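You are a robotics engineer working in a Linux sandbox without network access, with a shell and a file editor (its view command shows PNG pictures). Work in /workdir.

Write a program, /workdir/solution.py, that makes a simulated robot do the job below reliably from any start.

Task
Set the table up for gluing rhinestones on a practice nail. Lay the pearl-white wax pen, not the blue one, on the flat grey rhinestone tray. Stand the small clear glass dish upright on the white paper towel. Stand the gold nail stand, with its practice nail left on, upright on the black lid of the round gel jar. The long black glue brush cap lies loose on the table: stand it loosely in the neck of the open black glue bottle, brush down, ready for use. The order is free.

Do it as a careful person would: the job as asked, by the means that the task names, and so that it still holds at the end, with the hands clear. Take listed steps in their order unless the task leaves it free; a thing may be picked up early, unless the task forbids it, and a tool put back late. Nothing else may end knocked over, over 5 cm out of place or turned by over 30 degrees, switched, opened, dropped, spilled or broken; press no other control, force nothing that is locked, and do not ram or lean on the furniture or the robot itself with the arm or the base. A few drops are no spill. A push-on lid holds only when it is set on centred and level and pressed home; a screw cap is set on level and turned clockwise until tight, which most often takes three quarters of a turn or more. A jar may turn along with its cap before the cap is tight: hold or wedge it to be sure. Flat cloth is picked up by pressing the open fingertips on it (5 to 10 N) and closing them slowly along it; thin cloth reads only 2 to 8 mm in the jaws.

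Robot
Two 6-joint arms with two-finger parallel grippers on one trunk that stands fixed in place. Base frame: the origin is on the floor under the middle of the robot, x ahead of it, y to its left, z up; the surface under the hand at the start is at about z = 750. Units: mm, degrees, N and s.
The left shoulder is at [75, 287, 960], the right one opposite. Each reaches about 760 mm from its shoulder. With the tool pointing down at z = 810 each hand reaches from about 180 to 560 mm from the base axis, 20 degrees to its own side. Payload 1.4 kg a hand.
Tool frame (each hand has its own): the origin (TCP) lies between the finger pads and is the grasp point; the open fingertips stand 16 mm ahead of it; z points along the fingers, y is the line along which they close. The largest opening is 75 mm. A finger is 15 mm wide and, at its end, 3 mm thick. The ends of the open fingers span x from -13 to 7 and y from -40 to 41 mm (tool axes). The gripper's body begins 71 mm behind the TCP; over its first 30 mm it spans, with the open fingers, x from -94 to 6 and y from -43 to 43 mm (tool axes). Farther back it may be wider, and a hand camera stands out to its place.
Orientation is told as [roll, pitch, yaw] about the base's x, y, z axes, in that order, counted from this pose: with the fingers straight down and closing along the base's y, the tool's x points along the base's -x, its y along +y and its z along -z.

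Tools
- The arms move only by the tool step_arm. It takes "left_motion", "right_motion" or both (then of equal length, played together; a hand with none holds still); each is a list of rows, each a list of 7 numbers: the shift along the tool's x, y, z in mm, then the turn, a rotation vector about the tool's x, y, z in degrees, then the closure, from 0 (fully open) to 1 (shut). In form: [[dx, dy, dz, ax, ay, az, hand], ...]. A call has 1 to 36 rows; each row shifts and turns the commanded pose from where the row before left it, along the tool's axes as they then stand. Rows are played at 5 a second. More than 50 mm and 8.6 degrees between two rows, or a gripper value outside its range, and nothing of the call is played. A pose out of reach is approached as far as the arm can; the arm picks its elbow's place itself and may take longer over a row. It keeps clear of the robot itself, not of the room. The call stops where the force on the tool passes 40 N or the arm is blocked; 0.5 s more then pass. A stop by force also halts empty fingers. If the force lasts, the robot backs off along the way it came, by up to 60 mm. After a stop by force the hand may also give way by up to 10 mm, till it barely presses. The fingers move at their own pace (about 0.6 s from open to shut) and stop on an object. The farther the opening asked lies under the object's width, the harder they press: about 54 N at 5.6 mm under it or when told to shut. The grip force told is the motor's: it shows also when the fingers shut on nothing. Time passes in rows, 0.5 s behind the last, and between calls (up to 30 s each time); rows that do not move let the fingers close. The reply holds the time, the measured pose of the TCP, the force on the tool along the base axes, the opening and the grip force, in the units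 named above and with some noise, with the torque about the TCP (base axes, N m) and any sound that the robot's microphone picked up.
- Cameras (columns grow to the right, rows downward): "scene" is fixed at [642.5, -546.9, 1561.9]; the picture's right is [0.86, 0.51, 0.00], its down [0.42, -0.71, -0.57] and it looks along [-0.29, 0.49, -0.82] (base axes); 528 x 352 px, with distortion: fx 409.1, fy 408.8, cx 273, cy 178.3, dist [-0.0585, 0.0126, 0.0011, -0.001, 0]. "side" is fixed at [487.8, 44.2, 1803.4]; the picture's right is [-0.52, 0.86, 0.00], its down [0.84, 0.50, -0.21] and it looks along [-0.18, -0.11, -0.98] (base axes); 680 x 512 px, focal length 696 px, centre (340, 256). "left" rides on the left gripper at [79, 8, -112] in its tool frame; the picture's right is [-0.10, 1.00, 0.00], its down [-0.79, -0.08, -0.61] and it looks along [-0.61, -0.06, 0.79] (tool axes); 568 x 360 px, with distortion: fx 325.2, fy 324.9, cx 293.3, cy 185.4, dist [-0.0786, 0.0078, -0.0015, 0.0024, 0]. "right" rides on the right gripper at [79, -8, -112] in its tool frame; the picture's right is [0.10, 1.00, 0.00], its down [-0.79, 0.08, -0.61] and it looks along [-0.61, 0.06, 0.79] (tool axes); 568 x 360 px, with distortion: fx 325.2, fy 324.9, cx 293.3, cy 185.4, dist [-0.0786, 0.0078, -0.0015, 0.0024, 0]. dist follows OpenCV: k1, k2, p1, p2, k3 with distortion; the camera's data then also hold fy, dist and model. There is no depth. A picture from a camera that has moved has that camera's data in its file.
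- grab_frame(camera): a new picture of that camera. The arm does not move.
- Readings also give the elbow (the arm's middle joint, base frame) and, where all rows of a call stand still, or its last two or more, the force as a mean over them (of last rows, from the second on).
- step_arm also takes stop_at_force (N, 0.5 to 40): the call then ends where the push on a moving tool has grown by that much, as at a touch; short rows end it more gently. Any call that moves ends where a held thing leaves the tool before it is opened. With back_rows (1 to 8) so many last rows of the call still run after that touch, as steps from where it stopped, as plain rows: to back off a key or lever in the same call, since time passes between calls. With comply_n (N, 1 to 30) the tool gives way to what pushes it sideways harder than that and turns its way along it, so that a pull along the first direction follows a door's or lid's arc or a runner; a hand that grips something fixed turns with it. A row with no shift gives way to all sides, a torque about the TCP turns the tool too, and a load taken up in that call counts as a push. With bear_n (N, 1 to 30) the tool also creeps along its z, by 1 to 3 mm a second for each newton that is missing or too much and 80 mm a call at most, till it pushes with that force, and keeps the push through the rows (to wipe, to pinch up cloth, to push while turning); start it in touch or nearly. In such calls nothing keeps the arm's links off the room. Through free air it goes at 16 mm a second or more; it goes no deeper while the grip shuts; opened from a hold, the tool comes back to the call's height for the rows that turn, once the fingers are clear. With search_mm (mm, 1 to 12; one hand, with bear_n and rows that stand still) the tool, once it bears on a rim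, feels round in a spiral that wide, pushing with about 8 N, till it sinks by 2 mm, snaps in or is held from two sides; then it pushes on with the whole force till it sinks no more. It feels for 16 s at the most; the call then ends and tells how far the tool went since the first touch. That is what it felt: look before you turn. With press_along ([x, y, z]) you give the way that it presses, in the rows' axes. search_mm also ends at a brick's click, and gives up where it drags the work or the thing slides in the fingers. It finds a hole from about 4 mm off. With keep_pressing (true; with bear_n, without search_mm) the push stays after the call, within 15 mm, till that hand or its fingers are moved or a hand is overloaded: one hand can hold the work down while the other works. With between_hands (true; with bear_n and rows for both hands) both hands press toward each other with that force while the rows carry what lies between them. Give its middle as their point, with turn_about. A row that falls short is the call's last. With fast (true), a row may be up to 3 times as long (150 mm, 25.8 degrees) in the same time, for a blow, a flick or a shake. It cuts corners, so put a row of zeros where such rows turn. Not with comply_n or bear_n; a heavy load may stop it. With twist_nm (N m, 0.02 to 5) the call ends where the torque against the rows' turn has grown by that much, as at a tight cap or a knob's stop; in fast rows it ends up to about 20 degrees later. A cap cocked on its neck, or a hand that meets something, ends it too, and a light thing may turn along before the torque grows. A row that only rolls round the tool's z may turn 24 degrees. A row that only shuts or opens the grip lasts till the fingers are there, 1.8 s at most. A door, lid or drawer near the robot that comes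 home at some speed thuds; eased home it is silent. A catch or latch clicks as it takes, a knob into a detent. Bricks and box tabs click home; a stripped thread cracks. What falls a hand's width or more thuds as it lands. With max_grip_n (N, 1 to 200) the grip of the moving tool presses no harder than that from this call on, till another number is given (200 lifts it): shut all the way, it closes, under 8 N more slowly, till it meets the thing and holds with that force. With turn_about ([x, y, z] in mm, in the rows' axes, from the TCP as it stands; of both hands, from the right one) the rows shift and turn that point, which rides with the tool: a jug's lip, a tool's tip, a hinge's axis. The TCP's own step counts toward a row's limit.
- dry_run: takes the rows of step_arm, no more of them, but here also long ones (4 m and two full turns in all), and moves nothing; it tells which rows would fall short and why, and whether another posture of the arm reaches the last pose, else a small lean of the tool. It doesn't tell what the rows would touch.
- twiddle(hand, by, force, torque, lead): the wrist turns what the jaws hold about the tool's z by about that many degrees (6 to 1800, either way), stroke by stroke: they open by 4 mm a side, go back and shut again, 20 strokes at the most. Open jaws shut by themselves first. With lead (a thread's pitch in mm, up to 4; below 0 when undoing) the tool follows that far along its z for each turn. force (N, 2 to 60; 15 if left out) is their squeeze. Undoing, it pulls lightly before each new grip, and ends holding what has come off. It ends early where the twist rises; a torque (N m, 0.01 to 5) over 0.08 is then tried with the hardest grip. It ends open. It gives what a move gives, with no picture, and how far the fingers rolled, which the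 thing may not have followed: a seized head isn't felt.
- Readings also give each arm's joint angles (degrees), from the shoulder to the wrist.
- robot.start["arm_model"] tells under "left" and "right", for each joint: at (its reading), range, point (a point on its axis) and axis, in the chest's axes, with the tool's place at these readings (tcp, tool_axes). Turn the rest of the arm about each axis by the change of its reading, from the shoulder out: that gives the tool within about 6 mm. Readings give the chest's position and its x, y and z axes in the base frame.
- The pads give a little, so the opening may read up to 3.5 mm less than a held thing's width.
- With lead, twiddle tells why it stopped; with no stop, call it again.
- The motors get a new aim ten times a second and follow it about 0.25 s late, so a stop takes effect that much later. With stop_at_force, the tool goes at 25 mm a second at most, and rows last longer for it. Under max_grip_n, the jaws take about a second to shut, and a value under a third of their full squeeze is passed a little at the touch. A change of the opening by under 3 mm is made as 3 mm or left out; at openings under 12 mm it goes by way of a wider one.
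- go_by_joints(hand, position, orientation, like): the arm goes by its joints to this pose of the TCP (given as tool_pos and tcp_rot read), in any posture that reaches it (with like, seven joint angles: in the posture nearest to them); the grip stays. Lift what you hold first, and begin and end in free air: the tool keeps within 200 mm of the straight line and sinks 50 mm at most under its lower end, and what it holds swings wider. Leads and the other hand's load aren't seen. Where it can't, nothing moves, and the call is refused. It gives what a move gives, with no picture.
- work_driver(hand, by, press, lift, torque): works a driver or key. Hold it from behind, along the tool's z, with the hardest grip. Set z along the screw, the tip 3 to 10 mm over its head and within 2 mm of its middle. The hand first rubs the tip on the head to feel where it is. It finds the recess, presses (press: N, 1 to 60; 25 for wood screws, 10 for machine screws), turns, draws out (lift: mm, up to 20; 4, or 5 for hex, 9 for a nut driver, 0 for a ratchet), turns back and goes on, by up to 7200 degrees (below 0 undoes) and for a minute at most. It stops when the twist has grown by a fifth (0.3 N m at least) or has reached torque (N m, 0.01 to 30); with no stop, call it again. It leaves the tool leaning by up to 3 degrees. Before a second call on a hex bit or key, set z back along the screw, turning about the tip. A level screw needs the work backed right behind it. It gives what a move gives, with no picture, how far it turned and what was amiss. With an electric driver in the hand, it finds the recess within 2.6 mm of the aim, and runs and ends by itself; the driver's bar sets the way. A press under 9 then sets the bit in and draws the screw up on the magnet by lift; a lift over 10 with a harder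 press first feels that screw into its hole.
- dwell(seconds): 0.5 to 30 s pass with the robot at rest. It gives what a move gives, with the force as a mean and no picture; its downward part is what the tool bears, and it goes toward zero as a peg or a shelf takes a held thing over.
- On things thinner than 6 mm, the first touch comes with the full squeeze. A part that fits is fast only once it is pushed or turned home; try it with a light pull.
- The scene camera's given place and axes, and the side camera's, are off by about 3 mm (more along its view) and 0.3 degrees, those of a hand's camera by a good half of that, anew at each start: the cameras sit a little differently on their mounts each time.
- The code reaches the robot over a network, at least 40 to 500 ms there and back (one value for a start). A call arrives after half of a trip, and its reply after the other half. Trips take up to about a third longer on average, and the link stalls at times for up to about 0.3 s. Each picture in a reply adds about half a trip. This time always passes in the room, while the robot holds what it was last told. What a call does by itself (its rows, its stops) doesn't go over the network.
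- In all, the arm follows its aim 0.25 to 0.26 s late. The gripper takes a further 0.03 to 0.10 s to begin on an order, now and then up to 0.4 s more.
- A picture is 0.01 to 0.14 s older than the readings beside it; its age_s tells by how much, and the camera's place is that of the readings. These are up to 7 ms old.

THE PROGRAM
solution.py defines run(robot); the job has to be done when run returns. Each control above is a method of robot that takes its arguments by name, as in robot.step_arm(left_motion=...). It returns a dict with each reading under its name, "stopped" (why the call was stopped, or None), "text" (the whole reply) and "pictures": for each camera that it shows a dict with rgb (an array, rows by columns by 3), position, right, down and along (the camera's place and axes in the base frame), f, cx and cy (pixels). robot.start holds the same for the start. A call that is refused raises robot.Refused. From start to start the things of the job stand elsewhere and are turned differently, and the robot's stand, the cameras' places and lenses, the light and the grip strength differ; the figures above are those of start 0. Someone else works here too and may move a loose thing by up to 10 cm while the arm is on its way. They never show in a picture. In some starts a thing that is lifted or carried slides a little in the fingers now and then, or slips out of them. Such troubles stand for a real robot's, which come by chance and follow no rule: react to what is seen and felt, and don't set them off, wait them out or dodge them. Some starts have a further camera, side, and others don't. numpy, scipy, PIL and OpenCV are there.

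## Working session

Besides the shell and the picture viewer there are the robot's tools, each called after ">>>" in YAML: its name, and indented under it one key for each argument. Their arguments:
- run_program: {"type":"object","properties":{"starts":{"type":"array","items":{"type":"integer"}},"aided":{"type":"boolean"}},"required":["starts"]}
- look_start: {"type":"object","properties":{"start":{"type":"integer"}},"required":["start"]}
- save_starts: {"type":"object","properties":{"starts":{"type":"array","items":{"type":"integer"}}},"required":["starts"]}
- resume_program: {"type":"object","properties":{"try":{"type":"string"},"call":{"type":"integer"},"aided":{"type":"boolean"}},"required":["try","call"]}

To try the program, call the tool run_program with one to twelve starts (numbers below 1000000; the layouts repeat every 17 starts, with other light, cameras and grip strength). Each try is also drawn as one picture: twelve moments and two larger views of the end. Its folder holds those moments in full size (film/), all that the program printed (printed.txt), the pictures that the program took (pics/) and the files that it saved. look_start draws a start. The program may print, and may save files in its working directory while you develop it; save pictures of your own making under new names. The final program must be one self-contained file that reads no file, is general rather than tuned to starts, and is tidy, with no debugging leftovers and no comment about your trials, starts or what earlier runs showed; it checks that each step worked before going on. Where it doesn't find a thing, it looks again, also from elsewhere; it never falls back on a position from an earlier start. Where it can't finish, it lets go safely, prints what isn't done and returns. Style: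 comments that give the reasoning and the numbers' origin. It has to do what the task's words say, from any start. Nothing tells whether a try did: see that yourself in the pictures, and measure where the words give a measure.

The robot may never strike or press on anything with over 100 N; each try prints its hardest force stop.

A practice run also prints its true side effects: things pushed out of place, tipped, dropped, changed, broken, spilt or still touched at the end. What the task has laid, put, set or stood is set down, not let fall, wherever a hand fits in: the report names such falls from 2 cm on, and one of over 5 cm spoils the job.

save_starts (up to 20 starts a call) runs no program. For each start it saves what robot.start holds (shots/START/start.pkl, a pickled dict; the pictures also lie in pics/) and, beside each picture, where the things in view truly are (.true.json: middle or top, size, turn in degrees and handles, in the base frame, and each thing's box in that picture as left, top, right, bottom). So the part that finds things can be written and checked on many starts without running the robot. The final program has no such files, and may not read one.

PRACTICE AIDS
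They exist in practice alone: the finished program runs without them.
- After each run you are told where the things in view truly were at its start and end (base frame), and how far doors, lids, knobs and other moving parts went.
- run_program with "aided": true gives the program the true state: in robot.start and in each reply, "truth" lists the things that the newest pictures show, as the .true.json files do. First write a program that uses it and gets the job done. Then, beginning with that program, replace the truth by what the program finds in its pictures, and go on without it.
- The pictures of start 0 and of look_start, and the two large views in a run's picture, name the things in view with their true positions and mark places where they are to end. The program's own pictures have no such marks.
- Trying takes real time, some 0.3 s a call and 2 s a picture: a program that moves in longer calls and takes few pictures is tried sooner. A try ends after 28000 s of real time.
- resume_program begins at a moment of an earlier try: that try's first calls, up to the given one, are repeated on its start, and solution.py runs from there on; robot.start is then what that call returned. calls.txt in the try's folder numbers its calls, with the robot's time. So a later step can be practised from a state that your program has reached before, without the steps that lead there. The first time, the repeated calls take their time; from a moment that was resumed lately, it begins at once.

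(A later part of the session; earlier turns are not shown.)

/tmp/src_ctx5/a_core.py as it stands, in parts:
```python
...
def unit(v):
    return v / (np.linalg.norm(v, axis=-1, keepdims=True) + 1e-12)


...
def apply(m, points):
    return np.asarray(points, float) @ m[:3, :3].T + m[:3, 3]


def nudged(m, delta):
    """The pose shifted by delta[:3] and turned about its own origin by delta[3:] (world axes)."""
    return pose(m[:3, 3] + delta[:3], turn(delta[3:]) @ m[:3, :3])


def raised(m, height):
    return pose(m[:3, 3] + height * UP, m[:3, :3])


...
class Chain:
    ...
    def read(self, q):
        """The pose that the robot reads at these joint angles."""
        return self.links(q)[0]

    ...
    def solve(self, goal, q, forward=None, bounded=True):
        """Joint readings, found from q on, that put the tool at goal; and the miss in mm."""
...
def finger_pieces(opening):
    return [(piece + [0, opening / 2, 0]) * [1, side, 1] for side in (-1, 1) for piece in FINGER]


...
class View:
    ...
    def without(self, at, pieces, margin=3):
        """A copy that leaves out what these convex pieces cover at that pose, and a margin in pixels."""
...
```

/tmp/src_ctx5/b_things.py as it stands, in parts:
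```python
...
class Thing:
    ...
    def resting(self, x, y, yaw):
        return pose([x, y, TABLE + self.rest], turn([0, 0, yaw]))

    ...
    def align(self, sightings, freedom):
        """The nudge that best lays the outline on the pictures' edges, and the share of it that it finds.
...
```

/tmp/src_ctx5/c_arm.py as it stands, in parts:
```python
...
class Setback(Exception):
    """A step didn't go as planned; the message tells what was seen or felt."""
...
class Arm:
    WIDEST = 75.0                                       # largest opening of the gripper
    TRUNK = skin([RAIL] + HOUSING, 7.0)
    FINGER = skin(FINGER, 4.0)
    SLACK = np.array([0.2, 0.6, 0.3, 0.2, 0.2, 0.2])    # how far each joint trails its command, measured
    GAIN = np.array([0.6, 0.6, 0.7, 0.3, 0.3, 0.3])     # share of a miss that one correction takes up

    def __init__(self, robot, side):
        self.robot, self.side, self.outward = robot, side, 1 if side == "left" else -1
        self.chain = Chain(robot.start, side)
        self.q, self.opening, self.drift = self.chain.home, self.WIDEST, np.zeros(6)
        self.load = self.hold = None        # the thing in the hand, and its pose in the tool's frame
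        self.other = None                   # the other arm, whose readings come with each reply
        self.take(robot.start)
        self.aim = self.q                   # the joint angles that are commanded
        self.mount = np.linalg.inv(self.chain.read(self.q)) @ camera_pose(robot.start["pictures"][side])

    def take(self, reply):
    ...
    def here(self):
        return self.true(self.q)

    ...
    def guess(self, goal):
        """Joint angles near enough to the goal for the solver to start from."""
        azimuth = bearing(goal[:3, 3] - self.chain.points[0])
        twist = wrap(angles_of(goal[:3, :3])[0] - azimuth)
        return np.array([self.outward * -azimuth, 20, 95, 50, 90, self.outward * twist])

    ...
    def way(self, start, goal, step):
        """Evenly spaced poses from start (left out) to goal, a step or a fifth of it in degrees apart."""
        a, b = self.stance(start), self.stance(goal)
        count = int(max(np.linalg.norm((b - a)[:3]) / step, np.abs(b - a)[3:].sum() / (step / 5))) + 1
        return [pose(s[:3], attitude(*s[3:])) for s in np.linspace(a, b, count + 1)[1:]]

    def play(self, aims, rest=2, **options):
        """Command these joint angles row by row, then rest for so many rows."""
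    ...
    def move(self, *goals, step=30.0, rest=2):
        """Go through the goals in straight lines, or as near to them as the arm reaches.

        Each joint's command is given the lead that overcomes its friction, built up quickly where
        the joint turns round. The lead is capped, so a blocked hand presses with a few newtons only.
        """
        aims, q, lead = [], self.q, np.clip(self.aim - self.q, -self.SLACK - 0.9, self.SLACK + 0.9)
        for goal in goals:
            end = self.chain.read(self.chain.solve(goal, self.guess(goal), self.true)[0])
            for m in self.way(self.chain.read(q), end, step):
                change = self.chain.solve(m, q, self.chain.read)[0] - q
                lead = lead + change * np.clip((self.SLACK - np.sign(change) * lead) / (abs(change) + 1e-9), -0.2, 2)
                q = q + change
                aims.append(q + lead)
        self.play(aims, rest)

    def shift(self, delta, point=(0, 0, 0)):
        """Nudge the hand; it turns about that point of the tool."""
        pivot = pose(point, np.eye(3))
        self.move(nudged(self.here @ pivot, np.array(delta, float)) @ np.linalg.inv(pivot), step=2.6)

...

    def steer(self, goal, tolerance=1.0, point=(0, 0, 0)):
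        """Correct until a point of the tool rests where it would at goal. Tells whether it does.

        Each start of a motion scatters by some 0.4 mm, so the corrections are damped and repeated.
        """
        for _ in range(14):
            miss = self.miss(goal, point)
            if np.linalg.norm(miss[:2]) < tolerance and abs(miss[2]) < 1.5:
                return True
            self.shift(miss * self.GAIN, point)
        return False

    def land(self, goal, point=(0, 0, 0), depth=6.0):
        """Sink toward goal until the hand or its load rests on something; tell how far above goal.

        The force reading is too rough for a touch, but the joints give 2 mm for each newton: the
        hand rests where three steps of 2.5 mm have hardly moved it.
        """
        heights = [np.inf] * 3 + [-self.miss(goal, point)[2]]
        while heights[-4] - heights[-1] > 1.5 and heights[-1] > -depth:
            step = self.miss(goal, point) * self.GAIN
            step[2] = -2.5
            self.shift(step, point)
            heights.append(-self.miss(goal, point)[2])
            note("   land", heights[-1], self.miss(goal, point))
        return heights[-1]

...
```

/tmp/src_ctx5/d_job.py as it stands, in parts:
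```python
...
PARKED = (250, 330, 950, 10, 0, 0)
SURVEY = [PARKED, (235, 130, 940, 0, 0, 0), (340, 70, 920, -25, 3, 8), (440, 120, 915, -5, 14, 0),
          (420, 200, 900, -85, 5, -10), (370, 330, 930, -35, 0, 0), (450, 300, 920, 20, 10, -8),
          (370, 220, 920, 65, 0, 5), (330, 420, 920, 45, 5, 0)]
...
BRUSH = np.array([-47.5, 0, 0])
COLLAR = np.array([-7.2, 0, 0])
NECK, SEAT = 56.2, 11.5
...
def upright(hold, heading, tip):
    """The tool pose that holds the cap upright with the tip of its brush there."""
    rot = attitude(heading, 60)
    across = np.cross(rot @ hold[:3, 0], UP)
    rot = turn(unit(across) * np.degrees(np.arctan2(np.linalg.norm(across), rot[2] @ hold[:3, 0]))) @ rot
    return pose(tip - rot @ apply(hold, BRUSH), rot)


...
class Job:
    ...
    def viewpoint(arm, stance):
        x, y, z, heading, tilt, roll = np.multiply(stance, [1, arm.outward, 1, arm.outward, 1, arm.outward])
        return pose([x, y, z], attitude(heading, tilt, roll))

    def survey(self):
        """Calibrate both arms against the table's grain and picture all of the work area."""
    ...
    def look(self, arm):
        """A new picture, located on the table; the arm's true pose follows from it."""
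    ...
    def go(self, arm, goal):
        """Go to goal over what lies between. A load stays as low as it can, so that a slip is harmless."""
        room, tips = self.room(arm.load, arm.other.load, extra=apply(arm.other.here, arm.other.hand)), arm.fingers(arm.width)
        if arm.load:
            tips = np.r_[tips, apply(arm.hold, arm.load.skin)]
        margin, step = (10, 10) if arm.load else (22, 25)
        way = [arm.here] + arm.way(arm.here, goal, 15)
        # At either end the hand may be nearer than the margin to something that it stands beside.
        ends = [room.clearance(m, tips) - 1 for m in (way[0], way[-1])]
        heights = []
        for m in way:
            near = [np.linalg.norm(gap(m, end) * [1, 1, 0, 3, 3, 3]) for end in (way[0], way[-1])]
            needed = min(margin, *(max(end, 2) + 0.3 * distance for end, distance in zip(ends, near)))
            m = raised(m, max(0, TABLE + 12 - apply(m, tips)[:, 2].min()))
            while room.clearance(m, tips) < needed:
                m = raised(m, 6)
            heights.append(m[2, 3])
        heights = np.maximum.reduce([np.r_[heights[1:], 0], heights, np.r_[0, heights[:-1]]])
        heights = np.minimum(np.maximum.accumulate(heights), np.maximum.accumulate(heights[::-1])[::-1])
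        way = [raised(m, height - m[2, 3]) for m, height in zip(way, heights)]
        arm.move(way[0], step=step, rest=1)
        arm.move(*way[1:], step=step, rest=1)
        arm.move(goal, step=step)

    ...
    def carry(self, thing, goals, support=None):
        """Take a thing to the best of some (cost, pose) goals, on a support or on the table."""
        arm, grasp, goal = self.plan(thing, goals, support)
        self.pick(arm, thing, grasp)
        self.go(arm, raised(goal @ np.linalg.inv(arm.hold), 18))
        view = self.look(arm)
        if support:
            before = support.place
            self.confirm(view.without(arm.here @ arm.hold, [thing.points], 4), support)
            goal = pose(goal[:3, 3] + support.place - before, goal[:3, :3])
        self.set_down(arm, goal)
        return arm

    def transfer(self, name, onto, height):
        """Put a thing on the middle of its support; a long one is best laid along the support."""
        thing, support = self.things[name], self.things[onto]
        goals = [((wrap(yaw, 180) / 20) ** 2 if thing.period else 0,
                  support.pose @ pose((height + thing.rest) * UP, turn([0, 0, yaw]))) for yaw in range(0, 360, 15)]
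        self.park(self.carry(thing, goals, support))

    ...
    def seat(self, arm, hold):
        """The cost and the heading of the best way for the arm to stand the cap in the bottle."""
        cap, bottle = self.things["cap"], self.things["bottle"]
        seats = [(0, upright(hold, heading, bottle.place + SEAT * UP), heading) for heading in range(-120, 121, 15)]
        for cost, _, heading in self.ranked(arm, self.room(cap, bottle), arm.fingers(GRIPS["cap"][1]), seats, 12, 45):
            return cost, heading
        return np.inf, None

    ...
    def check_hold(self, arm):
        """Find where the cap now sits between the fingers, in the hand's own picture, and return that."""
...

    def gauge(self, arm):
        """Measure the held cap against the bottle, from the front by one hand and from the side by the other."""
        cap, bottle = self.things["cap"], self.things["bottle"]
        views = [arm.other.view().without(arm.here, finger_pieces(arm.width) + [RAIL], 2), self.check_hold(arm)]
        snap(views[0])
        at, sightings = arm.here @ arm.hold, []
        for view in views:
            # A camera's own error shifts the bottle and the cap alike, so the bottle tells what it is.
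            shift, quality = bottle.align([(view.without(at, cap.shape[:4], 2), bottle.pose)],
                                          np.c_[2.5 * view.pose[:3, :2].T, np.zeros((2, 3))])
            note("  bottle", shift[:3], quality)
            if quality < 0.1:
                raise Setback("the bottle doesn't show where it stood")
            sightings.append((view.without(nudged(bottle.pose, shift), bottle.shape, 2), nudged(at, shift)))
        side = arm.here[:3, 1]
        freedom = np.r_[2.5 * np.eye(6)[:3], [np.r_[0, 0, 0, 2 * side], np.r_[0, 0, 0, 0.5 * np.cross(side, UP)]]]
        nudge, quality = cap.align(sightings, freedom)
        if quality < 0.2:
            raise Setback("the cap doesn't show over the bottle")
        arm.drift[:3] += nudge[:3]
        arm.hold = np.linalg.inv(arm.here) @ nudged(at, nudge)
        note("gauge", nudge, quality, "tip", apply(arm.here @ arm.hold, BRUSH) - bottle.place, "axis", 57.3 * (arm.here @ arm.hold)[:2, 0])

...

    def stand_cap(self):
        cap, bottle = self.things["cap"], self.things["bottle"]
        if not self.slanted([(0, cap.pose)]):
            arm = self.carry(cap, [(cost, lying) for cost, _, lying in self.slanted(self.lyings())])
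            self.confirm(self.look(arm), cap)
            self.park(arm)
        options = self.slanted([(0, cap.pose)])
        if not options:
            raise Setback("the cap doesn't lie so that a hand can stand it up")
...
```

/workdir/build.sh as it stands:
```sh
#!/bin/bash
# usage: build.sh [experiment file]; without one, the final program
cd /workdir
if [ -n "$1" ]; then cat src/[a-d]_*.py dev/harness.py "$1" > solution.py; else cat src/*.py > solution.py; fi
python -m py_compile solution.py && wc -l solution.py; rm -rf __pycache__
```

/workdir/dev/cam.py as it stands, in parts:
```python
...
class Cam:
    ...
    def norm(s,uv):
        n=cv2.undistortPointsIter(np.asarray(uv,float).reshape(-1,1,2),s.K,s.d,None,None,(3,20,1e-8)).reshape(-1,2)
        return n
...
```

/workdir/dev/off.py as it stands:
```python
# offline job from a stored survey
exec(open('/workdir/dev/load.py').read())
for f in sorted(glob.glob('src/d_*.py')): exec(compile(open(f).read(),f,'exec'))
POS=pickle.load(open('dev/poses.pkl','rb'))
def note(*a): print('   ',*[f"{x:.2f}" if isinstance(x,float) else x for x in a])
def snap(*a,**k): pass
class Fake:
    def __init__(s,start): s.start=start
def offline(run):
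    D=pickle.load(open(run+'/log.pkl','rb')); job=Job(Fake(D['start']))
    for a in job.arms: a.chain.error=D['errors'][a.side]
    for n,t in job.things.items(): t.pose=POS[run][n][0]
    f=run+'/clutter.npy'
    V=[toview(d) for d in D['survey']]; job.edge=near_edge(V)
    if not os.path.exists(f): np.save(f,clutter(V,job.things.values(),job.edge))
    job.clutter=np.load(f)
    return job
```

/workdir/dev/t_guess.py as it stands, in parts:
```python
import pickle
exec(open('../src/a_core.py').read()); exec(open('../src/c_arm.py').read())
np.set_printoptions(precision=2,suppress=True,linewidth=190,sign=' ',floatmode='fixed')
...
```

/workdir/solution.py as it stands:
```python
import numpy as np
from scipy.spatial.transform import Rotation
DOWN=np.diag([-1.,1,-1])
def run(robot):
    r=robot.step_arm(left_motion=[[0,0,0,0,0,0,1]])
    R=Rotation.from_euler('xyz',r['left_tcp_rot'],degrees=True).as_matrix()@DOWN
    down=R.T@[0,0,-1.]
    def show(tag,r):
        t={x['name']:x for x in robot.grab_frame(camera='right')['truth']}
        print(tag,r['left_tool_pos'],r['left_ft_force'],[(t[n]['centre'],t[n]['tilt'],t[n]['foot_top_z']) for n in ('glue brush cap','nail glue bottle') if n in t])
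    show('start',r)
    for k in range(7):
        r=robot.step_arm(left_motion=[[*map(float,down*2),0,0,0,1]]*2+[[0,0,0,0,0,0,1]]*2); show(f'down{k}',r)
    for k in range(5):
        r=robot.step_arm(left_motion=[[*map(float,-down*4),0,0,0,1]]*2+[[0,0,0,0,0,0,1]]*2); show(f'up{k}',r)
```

```bash
cd /workdir && python - <<'E'
import re
p='src/c_arm.py'; s=open(p).read()
s=s.replace('''    SLACK = np.array([0.2, 0.6, 0.3, 0.2, 0.2, 0.2])    # how far each joint trails its command, measured
''','''    SLACK = np.array([0.1, 0.7, 0.25, 0.2, 0.1, 0.25])  # how far each joint trails its command, measured
''')
s=s.replace('''        self.aim = self.q                   # the joint angles that are commanded
''','''        self.aim = self.q                   # the joint angles that are commanded
        self.sag = np.zeros(6)              # the part of each joint's lag that is the same both ways
''')
old=s[s.index("        aims, q, lead = [], self.q"):s.index("    def shift(")]
new='''        aims, start, q = [], self.q, self.q
        lead = np.clip(self.aim - self.q - self.sag, -self.SLACK - 0.9, self.SLACK + 0.9)
        for goal in goals:
            end = self.chain.read(self.chain.solve(goal, self.guess(goal), self.true)[0])
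            for m in self.way(self.chain.read(q), end, step):
                change = self.chain.solve(m, q, self.chain.read)[0] - q
                lead = lead + change * np.clip((self.SLACK - np.sign(change) * lead) / (abs(change) + 1e-9), -0.2, 2)
                q = q + change
                aims.append(q + lead + self.sag)
        self.play(aims, rest)
        # A joint that has slid up to the end of the move shows its true lag.
        slid = (np.sign(change) * (self.q - start) > 0.12) & (rest > 1)
        self.sag = np.clip(self.sag + 0.3 * slid * (self.aim - self.q - np.sign(change) * self.SLACK - self.sag), -0.6, 0.6)

'''
s=s.replace(old,new)
old=s[s.index("    def steer("):s.index("    def land(")]
s=s.replace(old,'')
open(p,'w').write(s)

p='src/d_job.py'; s=open(p).read()
old=s[s.index("    def gauge(self, arm):"):s.index("    def stand_cap(self):")]
new='''    def gauge(self, arm, hovering=True):
        """Measure the held cap against the bottle, from the front by one hand and from the side by the other."""
        cap, bottle = self.things["cap"], self.things["bottle"]
        views = [arm.other.view().without(arm.here, finger_pieces(arm.width) + [RAIL], 2), self.check_hold(arm)]
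        snap(views[0])
        at, neck, sightings = arm.here @ arm.hold, bottle.place + NECK * UP, []
        for view in views:
            # A camera's own error shifts the bottle and the cap alike, so the bottle tells what it is.
            ray = unit(neck - view.eye)
            across = unit(np.cross(ray, UP))
            freedom = np.r_[np.c_[[2.5 * across, 2 * np.cross(across, ray), 3 * ray], np.zeros((3, 3))],
                            [np.r_[0, 0, 0, 2 * np.cross(UP, across)]]]
            nudge, quality = bottle.align([(view.without(at, cap.shape[:4], 2), bottle.pose)], freedom)
            note("  bottle", nudge, quality)
            if quality < 0.1:
                raise Setback("the bottle doesn't show where it stood")
            seen = nudged(bottle.pose, nudge)
            shift = apply(seen, NECK * UP) - neck
            sightings.append((view.without(seen, bottle.shape, 2), nudged(at, np.r_[shift - ray * (ray @ shift), 0, 0, 0])))
            if view is views[0]:        # this camera stands still, so it sees where the bottle has been pushed
                pushed = np.r_[across * (across @ nudge[:3]) - ray * [1, 1, 0] * (UP @ nudge[:3] / ray[2] - 0) + unit(ray * [1, 1, 0]) * (unit(ray * [1, 1, 0]) @ nudge[:3]), 0, 0, 0]
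        side = arm.here[:3, 1]
        freedom = np.r_[2.5 * np.eye(6)[:3], [np.r_[0, 0, 0, 2 * side], np.r_[0, 0, 0, 0.5 * np.cross(side, UP)]]]
        nudge, quality = cap.align(sightings, freedom)
        if quality < 0.2:
            raise Setback("the cap doesn't show over the bottle")
        nudge[2] *= hovering            # black on black, the height is better taken from the readings
        arm.drift[:3] += nudge[:3]
        arm.hold = np.linalg.inv(arm.here) @ nudged(at, nudge)
        note("gauge", nudge, quality, "tip", apply(arm.here @ arm.hold, BRUSH) - bottle.place, "axis", 57.3 * (arm.here @ arm.hold)[:2, 0])

'''
open('/tmp/new_gauge.txt','w').write(new)
E
sed -n '/def move/,/def shift/p' src/c_arm.py
```

```text
    def move(self, *goals, step=30.0, rest=2):
        """Go through the goals in straight lines, or as near to them as the arm reaches.

        Each joint's command is given the lead that overcomes its friction, built up quickly where
        the joint turns round. The lead is capped, so a blocked hand presses with a few newtons only.
        """
        aims, start, q = [], self.q, self.q
        lead = np.clip(self.aim - self.q - self.sag, -self.SLACK - 0.9, self.SLACK + 0.9)
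        for goal in goals:
            end = self.chain.read(self.chain.solve(goal, self.guess(goal), self.true)[0])
            for m in self.way(self.chain.read(q), end, step):
                change = self.chain.solve(m, q, self.chain.read)[0] - q
                lead = lead + change * np.clip((self.SLACK - np.sign(change) * lead) / (abs(change) + 1e-9), -0.2, 2)
                q = q + change
                aims.append(q + lead + self.sag)
        self.play(aims, rest)
        # A joint that has slid up to the end of the move shows its true lag.
        slid = (np.sign(change) * (self.q - start) > 0.12) & (rest > 1)
        self.sag = np.clip(self.sag + 0.3 * slid * (self.aim - self.q - np.sign(change) * self.SLACK - self.sag), -0.6, 0.6)

    def shift(self, delta, point=(0, 0, 0)):
```

```bash
cd /workdir && python - <<'E'
p='src/d_job.py'; s=open(p).read()
old=s[s.index("    def gauge(self, arm):"):s.index("    def stand_cap(self):")]
new='''    def spot_bottle(self, view):
        """The bottle's pose as it shows in a view; it may lean, since the cap can tip it."""
        bottle = self.things["bottle"]
        ray = unit(bottle.place + NECK * UP - view.eye)
        across = unit(np.cross(ray, UP))
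        shifts = np.c_[[2.5 * across, 2 * np.cross(across, ray), 3 * ray], np.zeros((3, 3))]
        nudge, quality = bottle.align([(view, bottle.pose)], np.r_[shifts, [np.r_[0, 0, 0, 2 * np.cross(UP, across)]]])
        note("  bottle", nudge, quality)
        if quality < 0.1:
            raise Setback("the bottle doesn't show where it stood")
        return nudged(bottle.pose, nudge)

    def gauge(self, arm):
        """Measure the held cap against the bottle, from the side by the other hand and from the front."""
        cap, bottle = self.things["cap"], self.things["bottle"]
        views = [arm.other.view().without(arm.here, finger_pieces(arm.width) + [RAIL], 2), self.check_hold(arm)]
        snap(views[0])
        at, side = arm.here @ arm.hold, arm.here[:3, 1]
        spotted = [self.spot_bottle(view.without(at, cap.shape[:4], 2)) for view in views]
        # The other hand stands still, so its camera tells where the bottle has been pushed to.
        ray = spotted[0][:3, 3] - views[0].eye
        bottle.pose = bottle.resting(*(views[0].eye + ray * (TABLE - views[0].eye[2]) / ray[2])[:2], 0)
        neck, sightings = bottle.place + NECK * UP, []
        for view, seen in zip(views, spotted):
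            # A camera's own error shifts the neck and the cap alike, so the neck tells what it is.
            ray, shift = unit(neck - view.eye), apply(seen, NECK * UP) - neck
            sightings.append((view.without(seen, bottle.shape, 2), nudged(at, np.r_[shift - ray * (ray @ shift), 0, 0, 0])))
        freedom = np.r_[2.5 * np.eye(6)[:3], [np.r_[0, 0, 0, 2 * side], np.r_[0, 0, 0, 0.5 * np.cross(side, UP)]]]
        nudge, quality = cap.align(sightings, freedom)
        if quality < 0.2:
            raise Setback("the cap doesn't show over the bottle")
        note("gauge", nudge, quality, "bottle", bottle.place)
        # Close to the neck the collar is black on black, and the readings tell its height better.
        nudge[2] *= apply(at, COLLAR)[2] > neck[2] + 5
        arm.drift[:3] += nudge[:3]
        arm.hold = np.linalg.inv(arm.here) @ nudged(at, nudge)

    def at_depth(self, arm, heading, point, depth):
        """The goal that has a point of the cap's axis so deep in the neck, and that point of the tool."""
        tip = self.things["bottle"].place + (NECK - depth + BRUSH[0] - point[0]) * UP
        return upright(arm.hold, heading, tip), apply(arm.hold, point)

    def pass_rim(self, arm, heading, point, play):
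        """Bring a point of the cap's axis down past the rim of the neck. Tells whether that worked.

        Each small motion scatters by more than the play, and the bottle tips rather than guiding
        the cap in. So the cap hovers and is measured after every motion, and it goes down only
        from where it happens to be right.
        """
        for _ in range(90):
            self.gauge(arm)
            goal, pivot = self.at_depth(arm, heading, point, 0)
            miss = arm.miss(goal, pivot)
            note("   rim", miss)
            if np.linalg.norm(miss[:2]) > play or miss[2] < -4.5:
                arm.shift(np.r_[miss[:2], miss[2] + 2.5 * play, miss[3:]] * Arm.GAIN, pivot)
            elif arm.land(raised(goal, -3), pivot, 0) < 1:
                return True
            else:
                arm.shift(arm.miss(raised(goal, 2.5), pivot) * [0.6, 0.6, 1, 0, 0, 0], pivot)
        return False

    def insert(self, arm, heading):
        """Feed the brush through the neck and bring the cap's collar down over it."""
        if not self.pass_rim(arm, heading, BRUSH, 0.9):
            raise Setback("the brush doesn't go into the neck")
        for depth in (-24, -11):
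            arm.land(*self.at_depth(arm, heading, COLLAR, depth), 0)
            self.gauge(arm)
        # A collar that stays on the rim still leaves the cap standing in the neck, if at a slant.
        seated = self.pass_rim(arm, heading, COLLAR, 0.5)
        note("seated", seated)
        if not seated:
            arm.land(*self.at_depth(arm, heading, COLLAR, 3), 0)

'''
s=s.replace(old,new)
s=s.replace('''        seats = [(0, upright(hold, heading, bottle.place + SEAT * UP), heading) for heading in range(-120, 121, 15)]
''','''        seats = []
        for heading in range(-120, 121, 15):
            tool = upright(hold, heading, bottle.place + SEAT * UP)
            elbow = arm.chain.solve(tool, arm.guess(tool))[0][2]    # tightly folded, it moves erratically
            seats.append((max(0, elbow - 132) / 6, tool, heading))
''')
s=s.replace('''        if arm.load:
            tips = np.r_[tips, apply(arm.hold, arm.load.skin)]
''','''        if arm.load:        # it may slide down in the fingers on the way
            load = apply(arm.hold, arm.load.skin)
            tips = np.r_[tips, load, load - 12 * arm.here[2, :3]]
''')
s=s.replace("TABLE + 12 - apply(m, tips)[:, 2].min()","TABLE + 8 - apply(m, tips)[:, 2].min()")
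s=s.replace("self.go(arm, raised(goal @ np.linalg.inv(arm.hold), 18))","self.go(arm, raised(goal @ np.linalg.inv(arm.hold), 26))")
open(p,'w').write(s)
E
cat > dev/e8.py <<'E'
def experiment(robot, keep):
    job = Job(robot); job.survey()
    try:
        for a in (("pen", "tray", 8), ("dish", "towel", 1.5), ("stand", "jar", 45)):
            job.transfer(*a)
        job.stand_cap()
    except Setback as e:
        print("SETBACK", e); return
    keep['first_scan'] = len(SNAPS)
    for arm in job.arms:
        for st in SURVEY[1:]:
            arm.move(raised(job.viewpoint(arm, st), 20), step=40); job.look(arm)
        arm.move(job.viewpoint(arm, PARKED), step=40)
E
time python dev/t_plan.py 2>&1 | sed -E 's/.*(holder)/\1/' | cut -c1-200
```

```text
holder right 0.54 0 30 [346 -75] [495.93 -55.63] elbow 130.95 | lookout -80 4.45 [-80 40 -0] 250 30
holder left 0.67 0 -45 [327  25] [426.53 -66.85] elbow 121.01 | lookout 65 4.38 [65 40  0] 230 23.43
holder left 1.06 0.02 -60 [375  0] [357.62 -72.78] elbow 132.04 | lookout 50 4.33 [65 40  0] 230 30
holder left 1.07 0 -45 [400  0] [471.30 -80.24] elbow 111.40 | lookout 65 4.40 [65 40  0] 230 23.74
holder right 0.70 0.33 -30 [325 -125] [470.20 -142.58] elbow 122.17 | lookout -140 8.56 [-95 40  0] 275 23.81
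holder left 2.05 0.34 -75 [444  50] [387.60  1.73] elbow 132.32 | lookout 35 4.20 [50 40  0] 230 30
holder left 0.83 0 -45 [375  0] [408.70 -99.12] elbow 118.42 | lookout 65 4.37 [65 40  0] 230 24.07
holder left 1.60 0 -45 [321  0] [390.44 -71.47] elbow 128.17 | lookout 65 4.33 [65 40  0] 230 23.78
holder left 1.01 0 -45 [346 -50] [425.09 -140.61] elbow 104.56 | lookout 65 4.50 [65 40  0] 250 30
holder left 1.18 0.08 -15 [298  0] [452.89 -25.24] elbow 118.86 | lookout 95 5.23 [95 30 -0] 275 30
holder left 1.27 0 -45 [350 -50] [479.38 -99.53] elbow 100.16 | lookout 65 4.54 [65 40  0] 250 28.07
holder left 1.16 0 -45 [369 -50] [511.08 -135.31] elbow 81.59 | lookout 65 4.52 [65 40  0] 230 23.51
holder left 1.18 0 -45 [392 -25] [416.64 -80.18] elbow 122.85 | lookout 65 4.38 [65 40  0] 250 30
holder left 1.01 0 -45 [392  0] [479.60 -86.98] elbow 99.72 | lookout 65 4.62 [50 40  0] 250 30
holder left 1.01 0 -45 [396  25] [493.14 -66.69] elbow 101.83 | lookout 65 4.57 [65 40  0] 230 21.44
holder right 1.12 0.02 15 [373  25] [549.62 -32.14] elbow 105.69 | lookout -95 4.88 [-80 40 -0] 250 30
holder left 1.20 0 -45 [396 -25] [495.04 -73.44] elbow 101.58 | lookout 65 4.62 [50 40  0] 250 30
real	3m21.242s
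user	6m16.585s
sys	0m3.447s
```

```bash
cd /workdir && ./build.sh dev/e8.py
```

```text
1367 solution.py
```

>>> run_program:
  starts: [34,35,36,37,38,39]
  aided: true

```text
start 34: the program ran to its end; ended at 767 s after 455 calls; force stops 0; side effects: none; picture: runs/016_start34/film.png
truly, at the start (base frame, mm): pearl wax pen middle [299.0, -76.0, 755.0], turned -68.0 degrees; rhinestone tray middle [399.0, 86.0, 754.0], turned -100.0 degrees; dappen dish middle [353.0, 312.0, 764.0], turned -31.0 degrees; paper towel middle [519.0, 111.0, 751.0], its own corners [[556.0, 181.0, 750.0], [556.0, 181.0, 751.0], [591.0, 77.0, 751.0], [591.0, 77.0, 750.0]], 53% lying open; gold nail stand middle [450.0, -370.0, 768.0], turned 90.0 degrees; gel jar lid middle [496.0, -234.0, 789.0], turned 90.0 degrees; glue brush cap middle [418.0, -70.0, 759.0], turned 90.0 degrees; nail glue bottle middle [497.0, -60.0, 778.0], turned 126.0 degrees; nail drill handpiece middle [315.0, 197.0, 766.0], turned 90.0 degrees; primer brush cap middle [383.0, -275.0, 787.0], turned 98.0 degrees; handpiece cradle middle [315.0, 200.0, 761.0], turned 90.0 degrees; primer bottle middle [383.0, -275.0, 774.0], turned 98.0 degrees; liner brush middle [424.0, -219.0, 755.0], turned 23.0 degrees; cotton swab middle [336.0, -279.0, 752.0], turned -168.0 degrees; sanding band middle [315.0, 281.0, 766.0], turned to -0.0 degrees (shut 0.0, open 360.0); blue wax pen middle [383.0, -294.0, 756.0], turned -173.0 degrees
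truly, at the end (base frame, mm): pearl wax pen middle [400.0, 83.0, 763.0], turned -100.0 degrees; rhinestone tray middle [399.0, 86.0, 754.0], turned -100.0 degrees; dappen dish middle [518.0, 110.0, 765.0], turned -73.0 degrees; paper towel middle [519.0, 111.0, 751.0], its own corners [[556.0, 181.0, 750.0], [556.0, 181.0, 751.0], [591.0, 77.0, 751.0], [591.0, 77.0, 750.0]], 53% lying open; gold nail stand middle [500.0, -235.0, 813.0], turned 86.0 degrees; gel jar lid middle [496.0, -234.0, 789.0], turned 90.0 degrees; glue brush cap middle [497.0, -59.0, 810.0], turned 113.0 degrees; nail glue bottle middle [497.0, -59.0, 778.0], turned 126.0 degrees; sanding band middle [315.0, 281.0, 766.0], turned to -0.0 degrees (shut 0.0, open 360.0); primer brush cap middle [383.0, -275.0, 787.0], turned 98.0 degrees; cherry brush cap middle [415.0, 335.0, 789.0], turned 76.0 degrees; direction slider middle [353.0, -490.0, 825.0], slid to 0.0 (shut 0.0, open 14.0); cotton swab middle [336.0, -279.0, 752.0], turned -168.0 degrees; rose brush cap middle [423.0, 385.0, 789.0], turned 84.0 degrees; nail drill handpiece middle [315.0, 197.0, 766.0], turned 90.0 degrees; primer bottle middle [383.0, -275.0, 774.0], turned 98.0 degrees
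truly, parts that move: sanding band turns from 0 (shut) to 360 (open) degrees: -0 at the start, -0 to -0 on the way, -0 at the end; direction slider slides from 0 (shut) to 14 (open) mm: 0 at the start, 0 to 0 on the way, 0 at the end; drill power switch turns from -13 (shut) to 13 (open) degrees: -13 at the start, -13 to -13 on the way, -13 at the end; speed dial turns from 0 (shut) to 270 (open) degrees: 0 at the start, 0 to 0 on the way, 0 at the end; rhinestone box lid turns from 0 (shut) to 115 (open) degrees: -0 at the start, -0 to -0 on the way, -0 at the end
real 969 cpu 145 calls 455

start 35: the program ran to its end; ended at 727 s after 433 calls; force stops 0; side effects: none; picture: runs/016_start35/film.png
truly, at the start (base frame, mm): pearl wax pen middle [238.0, 8.0, 755.0], turned -101.0 degrees; rhinestone tray middle [339.0, 161.0, 754.0], turned -92.0 degrees; dappen dish middle [375.0, 293.0, 764.0], turned -48.0 degrees; paper towel middle [469.0, 160.0, 751.0], its own corners [[506.0, 231.0, 750.0], [506.0, 231.0, 751.0], [541.0, 127.0, 751.0], [541.0, 127.0, 750.0]], 53% lying open; gold nail stand middle [400.0, -320.0, 768.0], turned 90.0 degrees; gel jar lid middle [446.0, -184.0, 789.0], turned 90.0 degrees; glue brush cap middle [368.0, -20.0, 759.0], turned 90.0 degrees; nail glue bottle middle [428.0, -69.0, 778.0], turned 18.0 degrees; primer brush cap middle [333.0, -225.0, 787.0], turned 98.0 degrees; primer bottle middle [333.0, -225.0, 774.0], turned 98.0 degrees; large clear rhinestone middle [331.0, 188.0, 755.0], turned -55.0 degrees; liner brush middle [374.0, -169.0, 755.0], turned 23.0 degrees; nail drill handpiece middle [265.0, 247.0, 766.0], turned 90.0 degrees; cotton swab middle [286.0, -229.0, 752.0], turned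 -168.0 degrees; blue wax pen middle [333.0, -244.0, 756.0], turned -173.0 degrees; handpiece cradle middle [265.0, 250.0, 761.0], turned 90.0 degrees
truly, at the end (base frame, mm): pearl wax pen middle [341.0, 166.0, 762.0], turned 58.0 degrees; rhinestone tray middle [341.0, 163.0, 754.0], turned -92.0 degrees; dappen dish middle [465.0, 159.0, 765.0], turned -28.0 degrees; paper towel middle [469.0, 160.0, 751.0], its own corners [[506.0, 231.0, 750.0], [506.0, 231.0, 751.0], [541.0, 127.0, 751.0], [541.0, 127.0, 750.0]], 53% lying open; gold nail stand middle [449.0, -184.0, 813.0], turned 75.0 degrees; gel jar lid middle [446.0, -184.0, 789.0], turned 90.0 degrees; glue brush cap middle [428.0, -70.0, 810.0], turned 35.0 degrees; nail glue bottle middle [428.0, -70.0, 778.0], turned 18.0 degrees; direction slider middle [303.0, -440.0, 825.0], slid to 0.0 (shut 0.0, open 14.0); drill power switch middle [344.0, -432.0, 822.0], turned to -13.0 degrees (shut -13.0, open 13.0); cherry brush cap middle [365.0, 385.0, 789.0], turned 76.0 degrees; primer brush cap middle [333.0, -225.0, 787.0], turned 98.0 degrees; nail drill handpiece middle [265.0, 247.0, 766.0], turned 90.0 degrees; handpiece cradle middle [265.0, 250.0, 761.0], turned 90.0 degrees; rose brush cap middle [373.0, 435.0, 789.0], turned 84.0 degrees; speed dial middle [342.0, -491.0, 826.0], turned to 0.0 degrees (shut 0.0, open 270.0)
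truly, parts that move: sanding band turns from 0 (shut) to 360 (open) degrees: -0 at the start, -0 to -0 on the way, -0 at the end; direction slider slides from 0 (shut) to 14 (open) mm: 0 at the start, 0 to 0 on the way, 0 at the end; drill power switch turns from -13 (shut) to 13 (open) degrees: -13 at the start, -13 to -13 on the way, -13 at the end; speed dial turns from 0 (shut) to 270 (open) degrees: 0 at the start, 0 to 0 on the way, 0 at the end; rhinestone box lid turns from 0 (shut) to 115 (open) degrees: -0 at the start, -0 to -0 on the way, -0 at the end
real 896 cpu 144 calls 433

start 36: the program ran to its end; ended at 898 s after 473 calls; force stops 0; side effects: none; picture: runs/016_start36/film.png
truly, at the start (base frame, mm): pearl wax pen middle [343.0, 60.0, 755.0], turned 13.0 degrees; rhinestone tray middle [380.0, 170.0, 754.0], turned 90.0 degrees; dappen dish middle [424.0, 299.0, 764.0], turned -122.0 degrees; paper towel middle [519.0, 161.0, 751.0], its own corners [[556.0, 231.0, 750.0], [556.0, 231.0, 751.0], [591.0, 127.0, 751.0], [591.0, 127.0, 750.0]], 53% lying open; gold nail stand middle [450.0, -320.0, 768.0], turned 90.0 degrees; gel jar lid middle [496.0, -184.0, 789.0], turned 90.0 degrees; glue brush cap middle [418.0, -20.0, 759.0], turned 90.0 degrees; nail glue bottle middle [359.0, -73.0, 778.0], turned -55.0 degrees; primer brush cap middle [383.0, -225.0, 787.0], turned 98.0 degrees; primer bottle middle [383.0, -225.0, 774.0], turned 98.0 degrees; nail drill handpiece middle [315.0, 247.0, 766.0], turned 90.0 degrees; liner brush middle [424.0, -169.0, 755.0], turned 23.0 degrees; cotton swab middle [336.0, -229.0, 752.0], turned -168.0 degrees; handpiece cradle middle [315.0, 250.0, 761.0], turned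 90.0 degrees; blue wax pen middle [383.0, -244.0, 756.0], turned -173.0 degrees; builder gel jar middle [496.0, -184.0, 770.0], turned 90.0 degrees
truly, at the end (base frame, mm): pearl wax pen middle [381.0, 169.0, 763.0], turned -89.0 degrees; rhinestone tray middle [380.0, 170.0, 754.0], turned 90.0 degrees; dappen dish middle [517.0, 160.0, 765.0], turned 155.0 degrees; paper towel middle [519.0, 160.0, 751.0], its own corners [[556.0, 231.0, 750.0], [556.0, 231.0, 751.0], [591.0, 127.0, 751.0], [591.0, 127.0, 750.0]], 53% lying open; gold nail stand middle [500.0, -185.0, 813.0], turned 75.0 degrees; gel jar lid middle [496.0, -185.0, 789.0], turned 90.0 degrees; glue brush cap middle [359.0, -73.0, 810.0], turned 42.0 degrees; nail glue bottle middle [359.0, -73.0, 778.0], turned -55.0 degrees; direction slider middle [353.0, -440.0, 825.0], slid to 0.0 (shut 0.0, open 14.0); sanding band middle [315.0, 331.0, 766.0], turned to -0.0 degrees (shut 0.0, open 360.0); drill power switch middle [394.0, -432.0, 822.0], turned to -13.0 degrees (shut -13.0, open 13.0); nail drill handpiece middle [315.0, 247.0, 766.0], turned 90.0 degrees; handpiece cradle middle [315.0, 250.0, 761.0], turned 90.0 degrees; cherry brush cap middle [415.0, 385.0, 789.0], turned 76.0 degrees; primer brush cap middle [383.0, -225.0, 787.0], turned 98.0 degrees; cotton swab middle [336.0, -229.0, 752.0], turned -168.0 degrees
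truly, parts that move: sanding band turns from 0 (shut) to 360 (open) degrees: -0 at the start, -0 to -0 on the way, -0 at the end; direction slider slides from 0 (shut) to 14 (open) mm: 0 at the start, 0 to 0 on the way, 0 at the end; drill power switch turns from -13 (shut) to 13 (open) degrees: -13 at the start, -13 to -13 on the way, -13 at the end; speed dial turns from 0 (shut) to 270 (open) degrees: 0 at the start, 0 to 0 on the way, 0 at the end; rhinestone box lid turns from 0 (shut) to 115 (open) degrees: -0 at the start, -0 to -0 on the way, -0 at the end
real 1083 cpu 148 calls 473

start 37: the program ran to its end; ended at 828 s after 441 calls; force stops 0; side effects: none; picture: runs/016_start37/film.png
truly, at the start (base frame, mm): pearl wax pen middle [428.0, 31.0, 755.0], turned 174.0 degrees; rhinestone tray middle [379.0, 147.0, 754.0], turned 81.0 degrees; dappen dish middle [338.0, 377.0, 764.0], turned 126.0 degrees; paper towel middle [519.0, 160.0, 751.0], its own corners [[556.0, 231.0, 750.0], [556.0, 231.0, 751.0], [591.0, 127.0, 751.0], [591.0, 127.0, 750.0]], 53% lying open; gold nail stand middle [450.0, -320.0, 768.0], turned 90.0 degrees; gel jar lid middle [496.0, -184.0, 789.0], turned 90.0 degrees; glue brush cap middle [417.0, -20.0, 759.0], turned 90.0 degrees; nail glue bottle middle [472.0, -76.0, 778.0], turned -97.0 degrees; nail drill handpiece middle [315.0, 247.0, 766.0], turned 90.0 degrees; handpiece cradle middle [315.0, 250.0, 761.0], turned 90.0 degrees; primer brush cap middle [383.0, -225.0, 787.0], turned 98.0 degrees; cotton swab middle [336.0, -229.0, 752.0], turned -168.0 degrees; primer bottle middle [383.0, -225.0, 774.0], turned 98.0 degrees; liner brush middle [424.0, -169.0, 755.0], turned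 23.0 degrees; sanding band middle [315.0, 331.0, 766.0], turned to -0.0 degrees (shut 0.0, open 360.0); blue wax pen middle [383.0, -244.0, 756.0], turned -173.0 degrees
truly, at the end (base frame, mm): pearl wax pen middle [379.0, 150.0, 763.0], turned 81.0 degrees; rhinestone tray middle [379.0, 147.0, 754.0], turned 81.0 degrees; dappen dish middle [516.0, 158.0, 765.0], turned 115.0 degrees; paper towel middle [519.0, 160.0, 751.0], its own corners [[556.0, 231.0, 750.0], [556.0, 231.0, 751.0], [591.0, 127.0, 751.0], [591.0, 127.0, 750.0]], 53% lying open; gold nail stand middle [498.0, -186.0, 813.0], turned 75.0 degrees; gel jar lid middle [496.0, -184.0, 789.0], turned 90.0 degrees; glue brush cap middle [471.0, -76.0, 810.0], turned 122.0 degrees; nail glue bottle middle [471.0, -76.0, 778.0], turned -97.0 degrees; sanding band middle [315.0, 331.0, 766.0], turned to -0.0 degrees (shut 0.0, open 360.0); direction slider middle [353.0, -440.0, 825.0], slid to 0.0 (shut 0.0, open 14.0); nail drill handpiece middle [315.0, 247.0, 766.0], turned 90.0 degrees; drill power switch middle [393.0, -432.0, 822.0], turned to -13.0 degrees (shut -13.0, open 13.0); handpiece cradle middle [315.0, 250.0, 761.0], turned 90.0 degrees; primer brush cap middle [383.0, -225.0, 787.0], turned 98.0 degrees; cherry brush cap middle [415.0, 385.0, 789.0], turned 76.0 degrees; cotton swab middle [336.0, -229.0, 752.0], turned -168.0 degrees
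truly, parts that move: sanding band turns from 0 (shut) to 360 (open) degrees: -0 at the start, -0 to -0 on the way, -0 at the end; direction slider slides from 0 (shut) to 14 (open) mm: 0 at the start, 0 to 0 on the way, 0 at the end; drill power switch turns from -13 (shut) to 13 (open) degrees: -13 at the start, -13 to -13 on the way, -13 at the end; speed dial turns from 0 (shut) to 270 (open) degrees: 0 at the start, 0 to 0 on the way, 0 at the end; rhinestone box lid turns from 0 (shut) to 115 (open) degrees: -0 at the start, -0 to -0 on the way, -0 at the end
real 963 cpu 139 calls 441

start 38: the program ran to its end; ended at 498 s after 273 calls; force stops 0; side effects: none; picture: runs/016_start38/film.png
truly, at the start (base frame, mm): pearl wax pen middle [397.0, 3.0, 755.0], turned 178.0 degrees; rhinestone tray middle [394.0, 97.0, 754.0], turned -108.0 degrees; dappen dish middle [385.0, 194.0, 764.0], turned -101.0 degrees; paper towel middle [519.0, 111.0, 751.0], its own corners [[556.0, 181.0, 750.0], [556.0, 181.0, 751.0], [591.0, 77.0, 751.0], [591.0, 77.0, 750.0]], 53% lying open; gold nail stand middle [450.0, -370.0, 768.0], turned 90.0 degrees; gel jar lid middle [496.0, -234.0, 789.0], turned 90.0 degrees; glue brush cap middle [418.0, -70.0, 759.0], turned 90.0 degrees; nail glue bottle middle [470.0, -141.0, 778.0], turned 149.0 degrees; primer brush cap middle [383.0, -275.0, 787.0], turned 98.0 degrees; nail drill handpiece middle [315.0, 197.0, 766.0], turned 90.0 degrees; primer bottle middle [383.0, -275.0, 774.0], turned 98.0 degrees; handpiece cradle middle [315.0, 200.0, 761.0], turned 90.0 degrees; liner brush middle [424.0, -219.0, 755.0], turned 23.0 degrees; cotton swab middle [336.0, -279.0, 752.0], turned -168.0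 degrees; blue wax pen middle [383.0, -294.0, 756.0], turned -173.0 degrees; sanding band middle [315.0, 281.0, 766.0], turned to -0.0 degrees (shut 0.0, open 360.0)
truly, at the end (base frame, mm): pearl wax pen middle [396.0, 100.0, 763.0], turned 73.0 degrees; rhinestone tray middle [394.0, 97.0, 754.0], turned -108.0 degrees; dappen dish middle [519.0, 109.0, 765.0], turned -142.0 degrees; paper towel middle [519.0, 111.0, 751.0], its own corners [[556.0, 181.0, 750.0], [556.0, 181.0, 751.0], [591.0, 77.0, 751.0], [591.0, 77.0, 750.0]], 53% lying open; gold nail stand middle [500.0, -234.0, 813.0], turned 85.0 degrees; gel jar lid middle [496.0, -234.0, 789.0], turned 90.0 degrees; glue brush cap middle [350.0, -151.0, 759.0], turned 170.0 degrees; nail glue bottle middle [470.0, -141.0, 778.0], turned 149.0 degrees; sanding band middle [315.0, 281.0, 766.0], turned to -0.0 degrees (shut 0.0, open 360.0); primer brush cap middle [383.0, -275.0, 787.0], turned 98.0 degrees; cherry brush cap middle [415.0, 335.0, 789.0], turned 76.0 degrees; cotton swab middle [336.0, -279.0, 752.0], turned -168.0 degrees; direction slider middle [353.0, -490.0, 825.0], slid to 0.0 (shut 0.0, open 14.0); primer bottle middle [383.0, -275.0, 774.0], turned 98.0 degrees; rose brush cap middle [423.0, 385.0, 789.0], turned 84.0 degrees; blue wax pen middle [383.0, -294.0, 756.0], turned -173.0 degrees
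truly, parts that move: sanding band turns from 0 (shut) to 360 (open) degrees: -0 at the start, -0 to -0 on the way, -0 at the end; direction slider slides from 0 (shut) to 14 (open) mm: 0 at the start, 0 to 0 on the way, 0 at the end; drill power switch turns from -13 (shut) to 13 (open) degrees: -13 at the start, -13 to -13 on the way, -13 at the end; speed dial turns from 0 (shut) to 270 (open) degrees: 0 at the start, 0 to 0 on the way, 0 at the end; rhinestone box lid turns from 0 (shut) to 115 (open) degrees: -0 at the start, -0 to -0 on the way, -0 at the end
SETBACK the cap doesn't lie so that a hand can stand it up
real 664 cpu 117 calls 273

start 39: the program ran to its end; ended at 837 s after 507 calls; force stops 0; side effects: none; picture: runs/016_start39/film.png
truly, at the start (base frame, mm): pearl wax pen middle [476.0, 117.0, 755.0], turned 168.0 degrees; rhinestone tray middle [430.0, 220.0, 754.0], turned 90.0 degrees; dappen dish middle [447.0, 313.0, 764.0], turned -17.0 degrees; paper towel middle [569.0, 211.0, 751.0], its own corners [[606.0, 281.0, 750.0], [606.0, 281.0, 751.0], [641.0, 177.0, 751.0], [641.0, 177.0, 750.0]], 53% lying open; gold nail stand middle [500.0, -270.0, 768.0], turned 90.0 degrees; gel jar lid middle [546.0, -134.0, 789.0], turned 90.0 degrees; glue brush cap middle [467.0, 30.0, 759.0], turned 90.0 degrees; nail glue bottle middle [387.0, 2.0, 778.0], turned -88.0 degrees; nail drill handpiece middle [365.0, 297.0, 766.0], turned 90.0 degrees; handpiece cradle middle [365.0, 300.0, 761.0], turned 90.0 degrees; sanding band middle [365.0, 381.0, 766.0], turned to -0.0 degrees (shut 0.0, open 360.0); primer brush cap middle [433.0, -175.0, 787.0], turned 98.0 degrees; cotton swab middle [386.0, -179.0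, 752.0], turned -168.0 degrees; primer bottle middle [433.0, -175.0, 774.0], turned 98.0 degrees; cherry brush cap middle [465.0, 435.0, 789.0], turned 76.0 degrees; blue wax pen middle [433.0, -194.0, 756.0], turned -173.0 degrees
truly, at the end (base frame, mm): pearl wax pen middle [434.0, 223.0, 763.0], turned 87.0 degrees; rhinestone tray middle [430.0, 221.0, 754.0], turned 90.0 degrees; dappen dish middle [568.0, 209.0, 765.0], turned 31.0 degrees; paper towel middle [569.0, 211.0, 751.0], its own corners [[606.0, 281.0, 750.0], [606.0, 281.0, 751.0], [641.0, 177.0, 751.0], [641.0, 177.0, 750.0]], 53% lying open; gold nail stand middle [549.0, -134.0, 813.0], turned 75.0 degrees; gel jar lid middle [546.0, -134.0, 789.0], turned 90.0 degrees; glue brush cap middle [389.0, 1.0, 810.0], turned 6.0 degrees; nail glue bottle middle [389.0, 1.0, 778.0], turned -89.0 degrees; direction slider middle [403.0, -390.0, 825.0], slid to 0.0 (shut 0.0, open 14.0); nail drill handpiece middle [365.0, 297.0, 766.0], turned 90.0 degrees; sanding band middle [365.0, 381.0, 766.0], turned to -0.0 degrees (shut 0.0, open 360.0); handpiece cradle middle [365.0, 300.0, 761.0], turned 90.0 degrees; drill power switch middle [443.0, -382.0, 822.0], turned to -13.0 degrees (shut -13.0, open 13.0); speed dial middle [442.0, -441.0, 826.0], turned to 0.0 degrees (shut 0.0, open 270.0); nail drill control box middle [425.0, -420.0, 785.0], turned 90.0 degrees; primer brush cap middle [433.0, -175.0, 787.0], turned 98.0 degrees
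truly, parts that move: sanding band turns from 0 (shut) to 360 (open) degrees: -0 at the start, -0 to -0 on the way, -0 at the end; direction slider slides from 0 (shut) to 14 (open) mm: 0 at the start, 0 to 0 on the way, 0 at the end; drill power switch turns from -13 (shut) to 13 (open) degrees: -13 at the start, -13 to -13 on the way, -13 at the end; speed dial turns from 0 (shut) to 270 (open) degrees: 0 at the start, 0 to 0 on the way, 0 at the end; rhinestone box lid turns from 0 (shut) to 115 (open) degrees: -0 at the start, -0 to -0 on the way, -0 at the end
real 1144 cpu 164 calls 507
```

```bash
cd /workdir && for s in 34 35 36 37 39; do echo -n "$s: "; grep -h "rim\|seated\|land" runs/016_start$s/notes.txt | awk '/rim/{n++; f=1; if(l){printf "L%d ",l; l=0}} /land/{if(f){l++; if(n){printf "%d ",n; n=0}}} /seated/{print "L" l, $0}'; done; grep -h "landed\|set down\|width" runs/016_start3[4-9]/notes.txt | sed -E 's/^\[[0-9|]+\] //; s/ +/ /g; s/\[ /[/' | cut -d' ' -f1-6 | paste - - - | column -t -s$'\t' | cut -c1-150; tail -8 runs/016_start38/notes.txt | cut -c1-160; grep "plan cap" runs/016_start38/notes.txt
```

```text
34: 3 L12 15 L3 [383|70] seated True
35: 5 L12 6 L3 [360|56] seated True
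36: 4 L13 5 L3 6 L3 6 L2 [401|76] seated True
37: 5 L12 8 L2 [368|60] seated True
39: 8 L13 3 L3 7 L3 13 L3 6 L2 [435|108] seated True
[253|22]    land 0.87 [-1.0 -0.4 -0.9 -0.1 -0.0  0.0]
[254|22]    land -0.92 [-0.1 -0.3  0.9 -0.1 -0.0  0.0]
[255|22]    land -1.03 [-0.2 -0.1  1.0 -0.1  0.1  0.0]
[256|22]    land -1.23 [-0.1 -0.5  1.2 -0.1  0.1 -0.1]
[257|22]    land -1.43 [-0.2 -0.2  1.4 -0.1  0.1  0.0]
[257|22] set down -1.43 [ 0.2  0.2 -1.4  0.1 -0.1 -0.0]
[261|22] opened [-0.2  0.6 -0.4 -0.0  0.0  0.2]
[268|25] confirm cap True [ 1.5 -0.5  0.0  0.0  0.0 -0.6] 0.68
[213|18] plan cap 3.12 right [-2.7 -0.0  0.0] [-100.0   -0.0  180.0]bash: column: command not found
```

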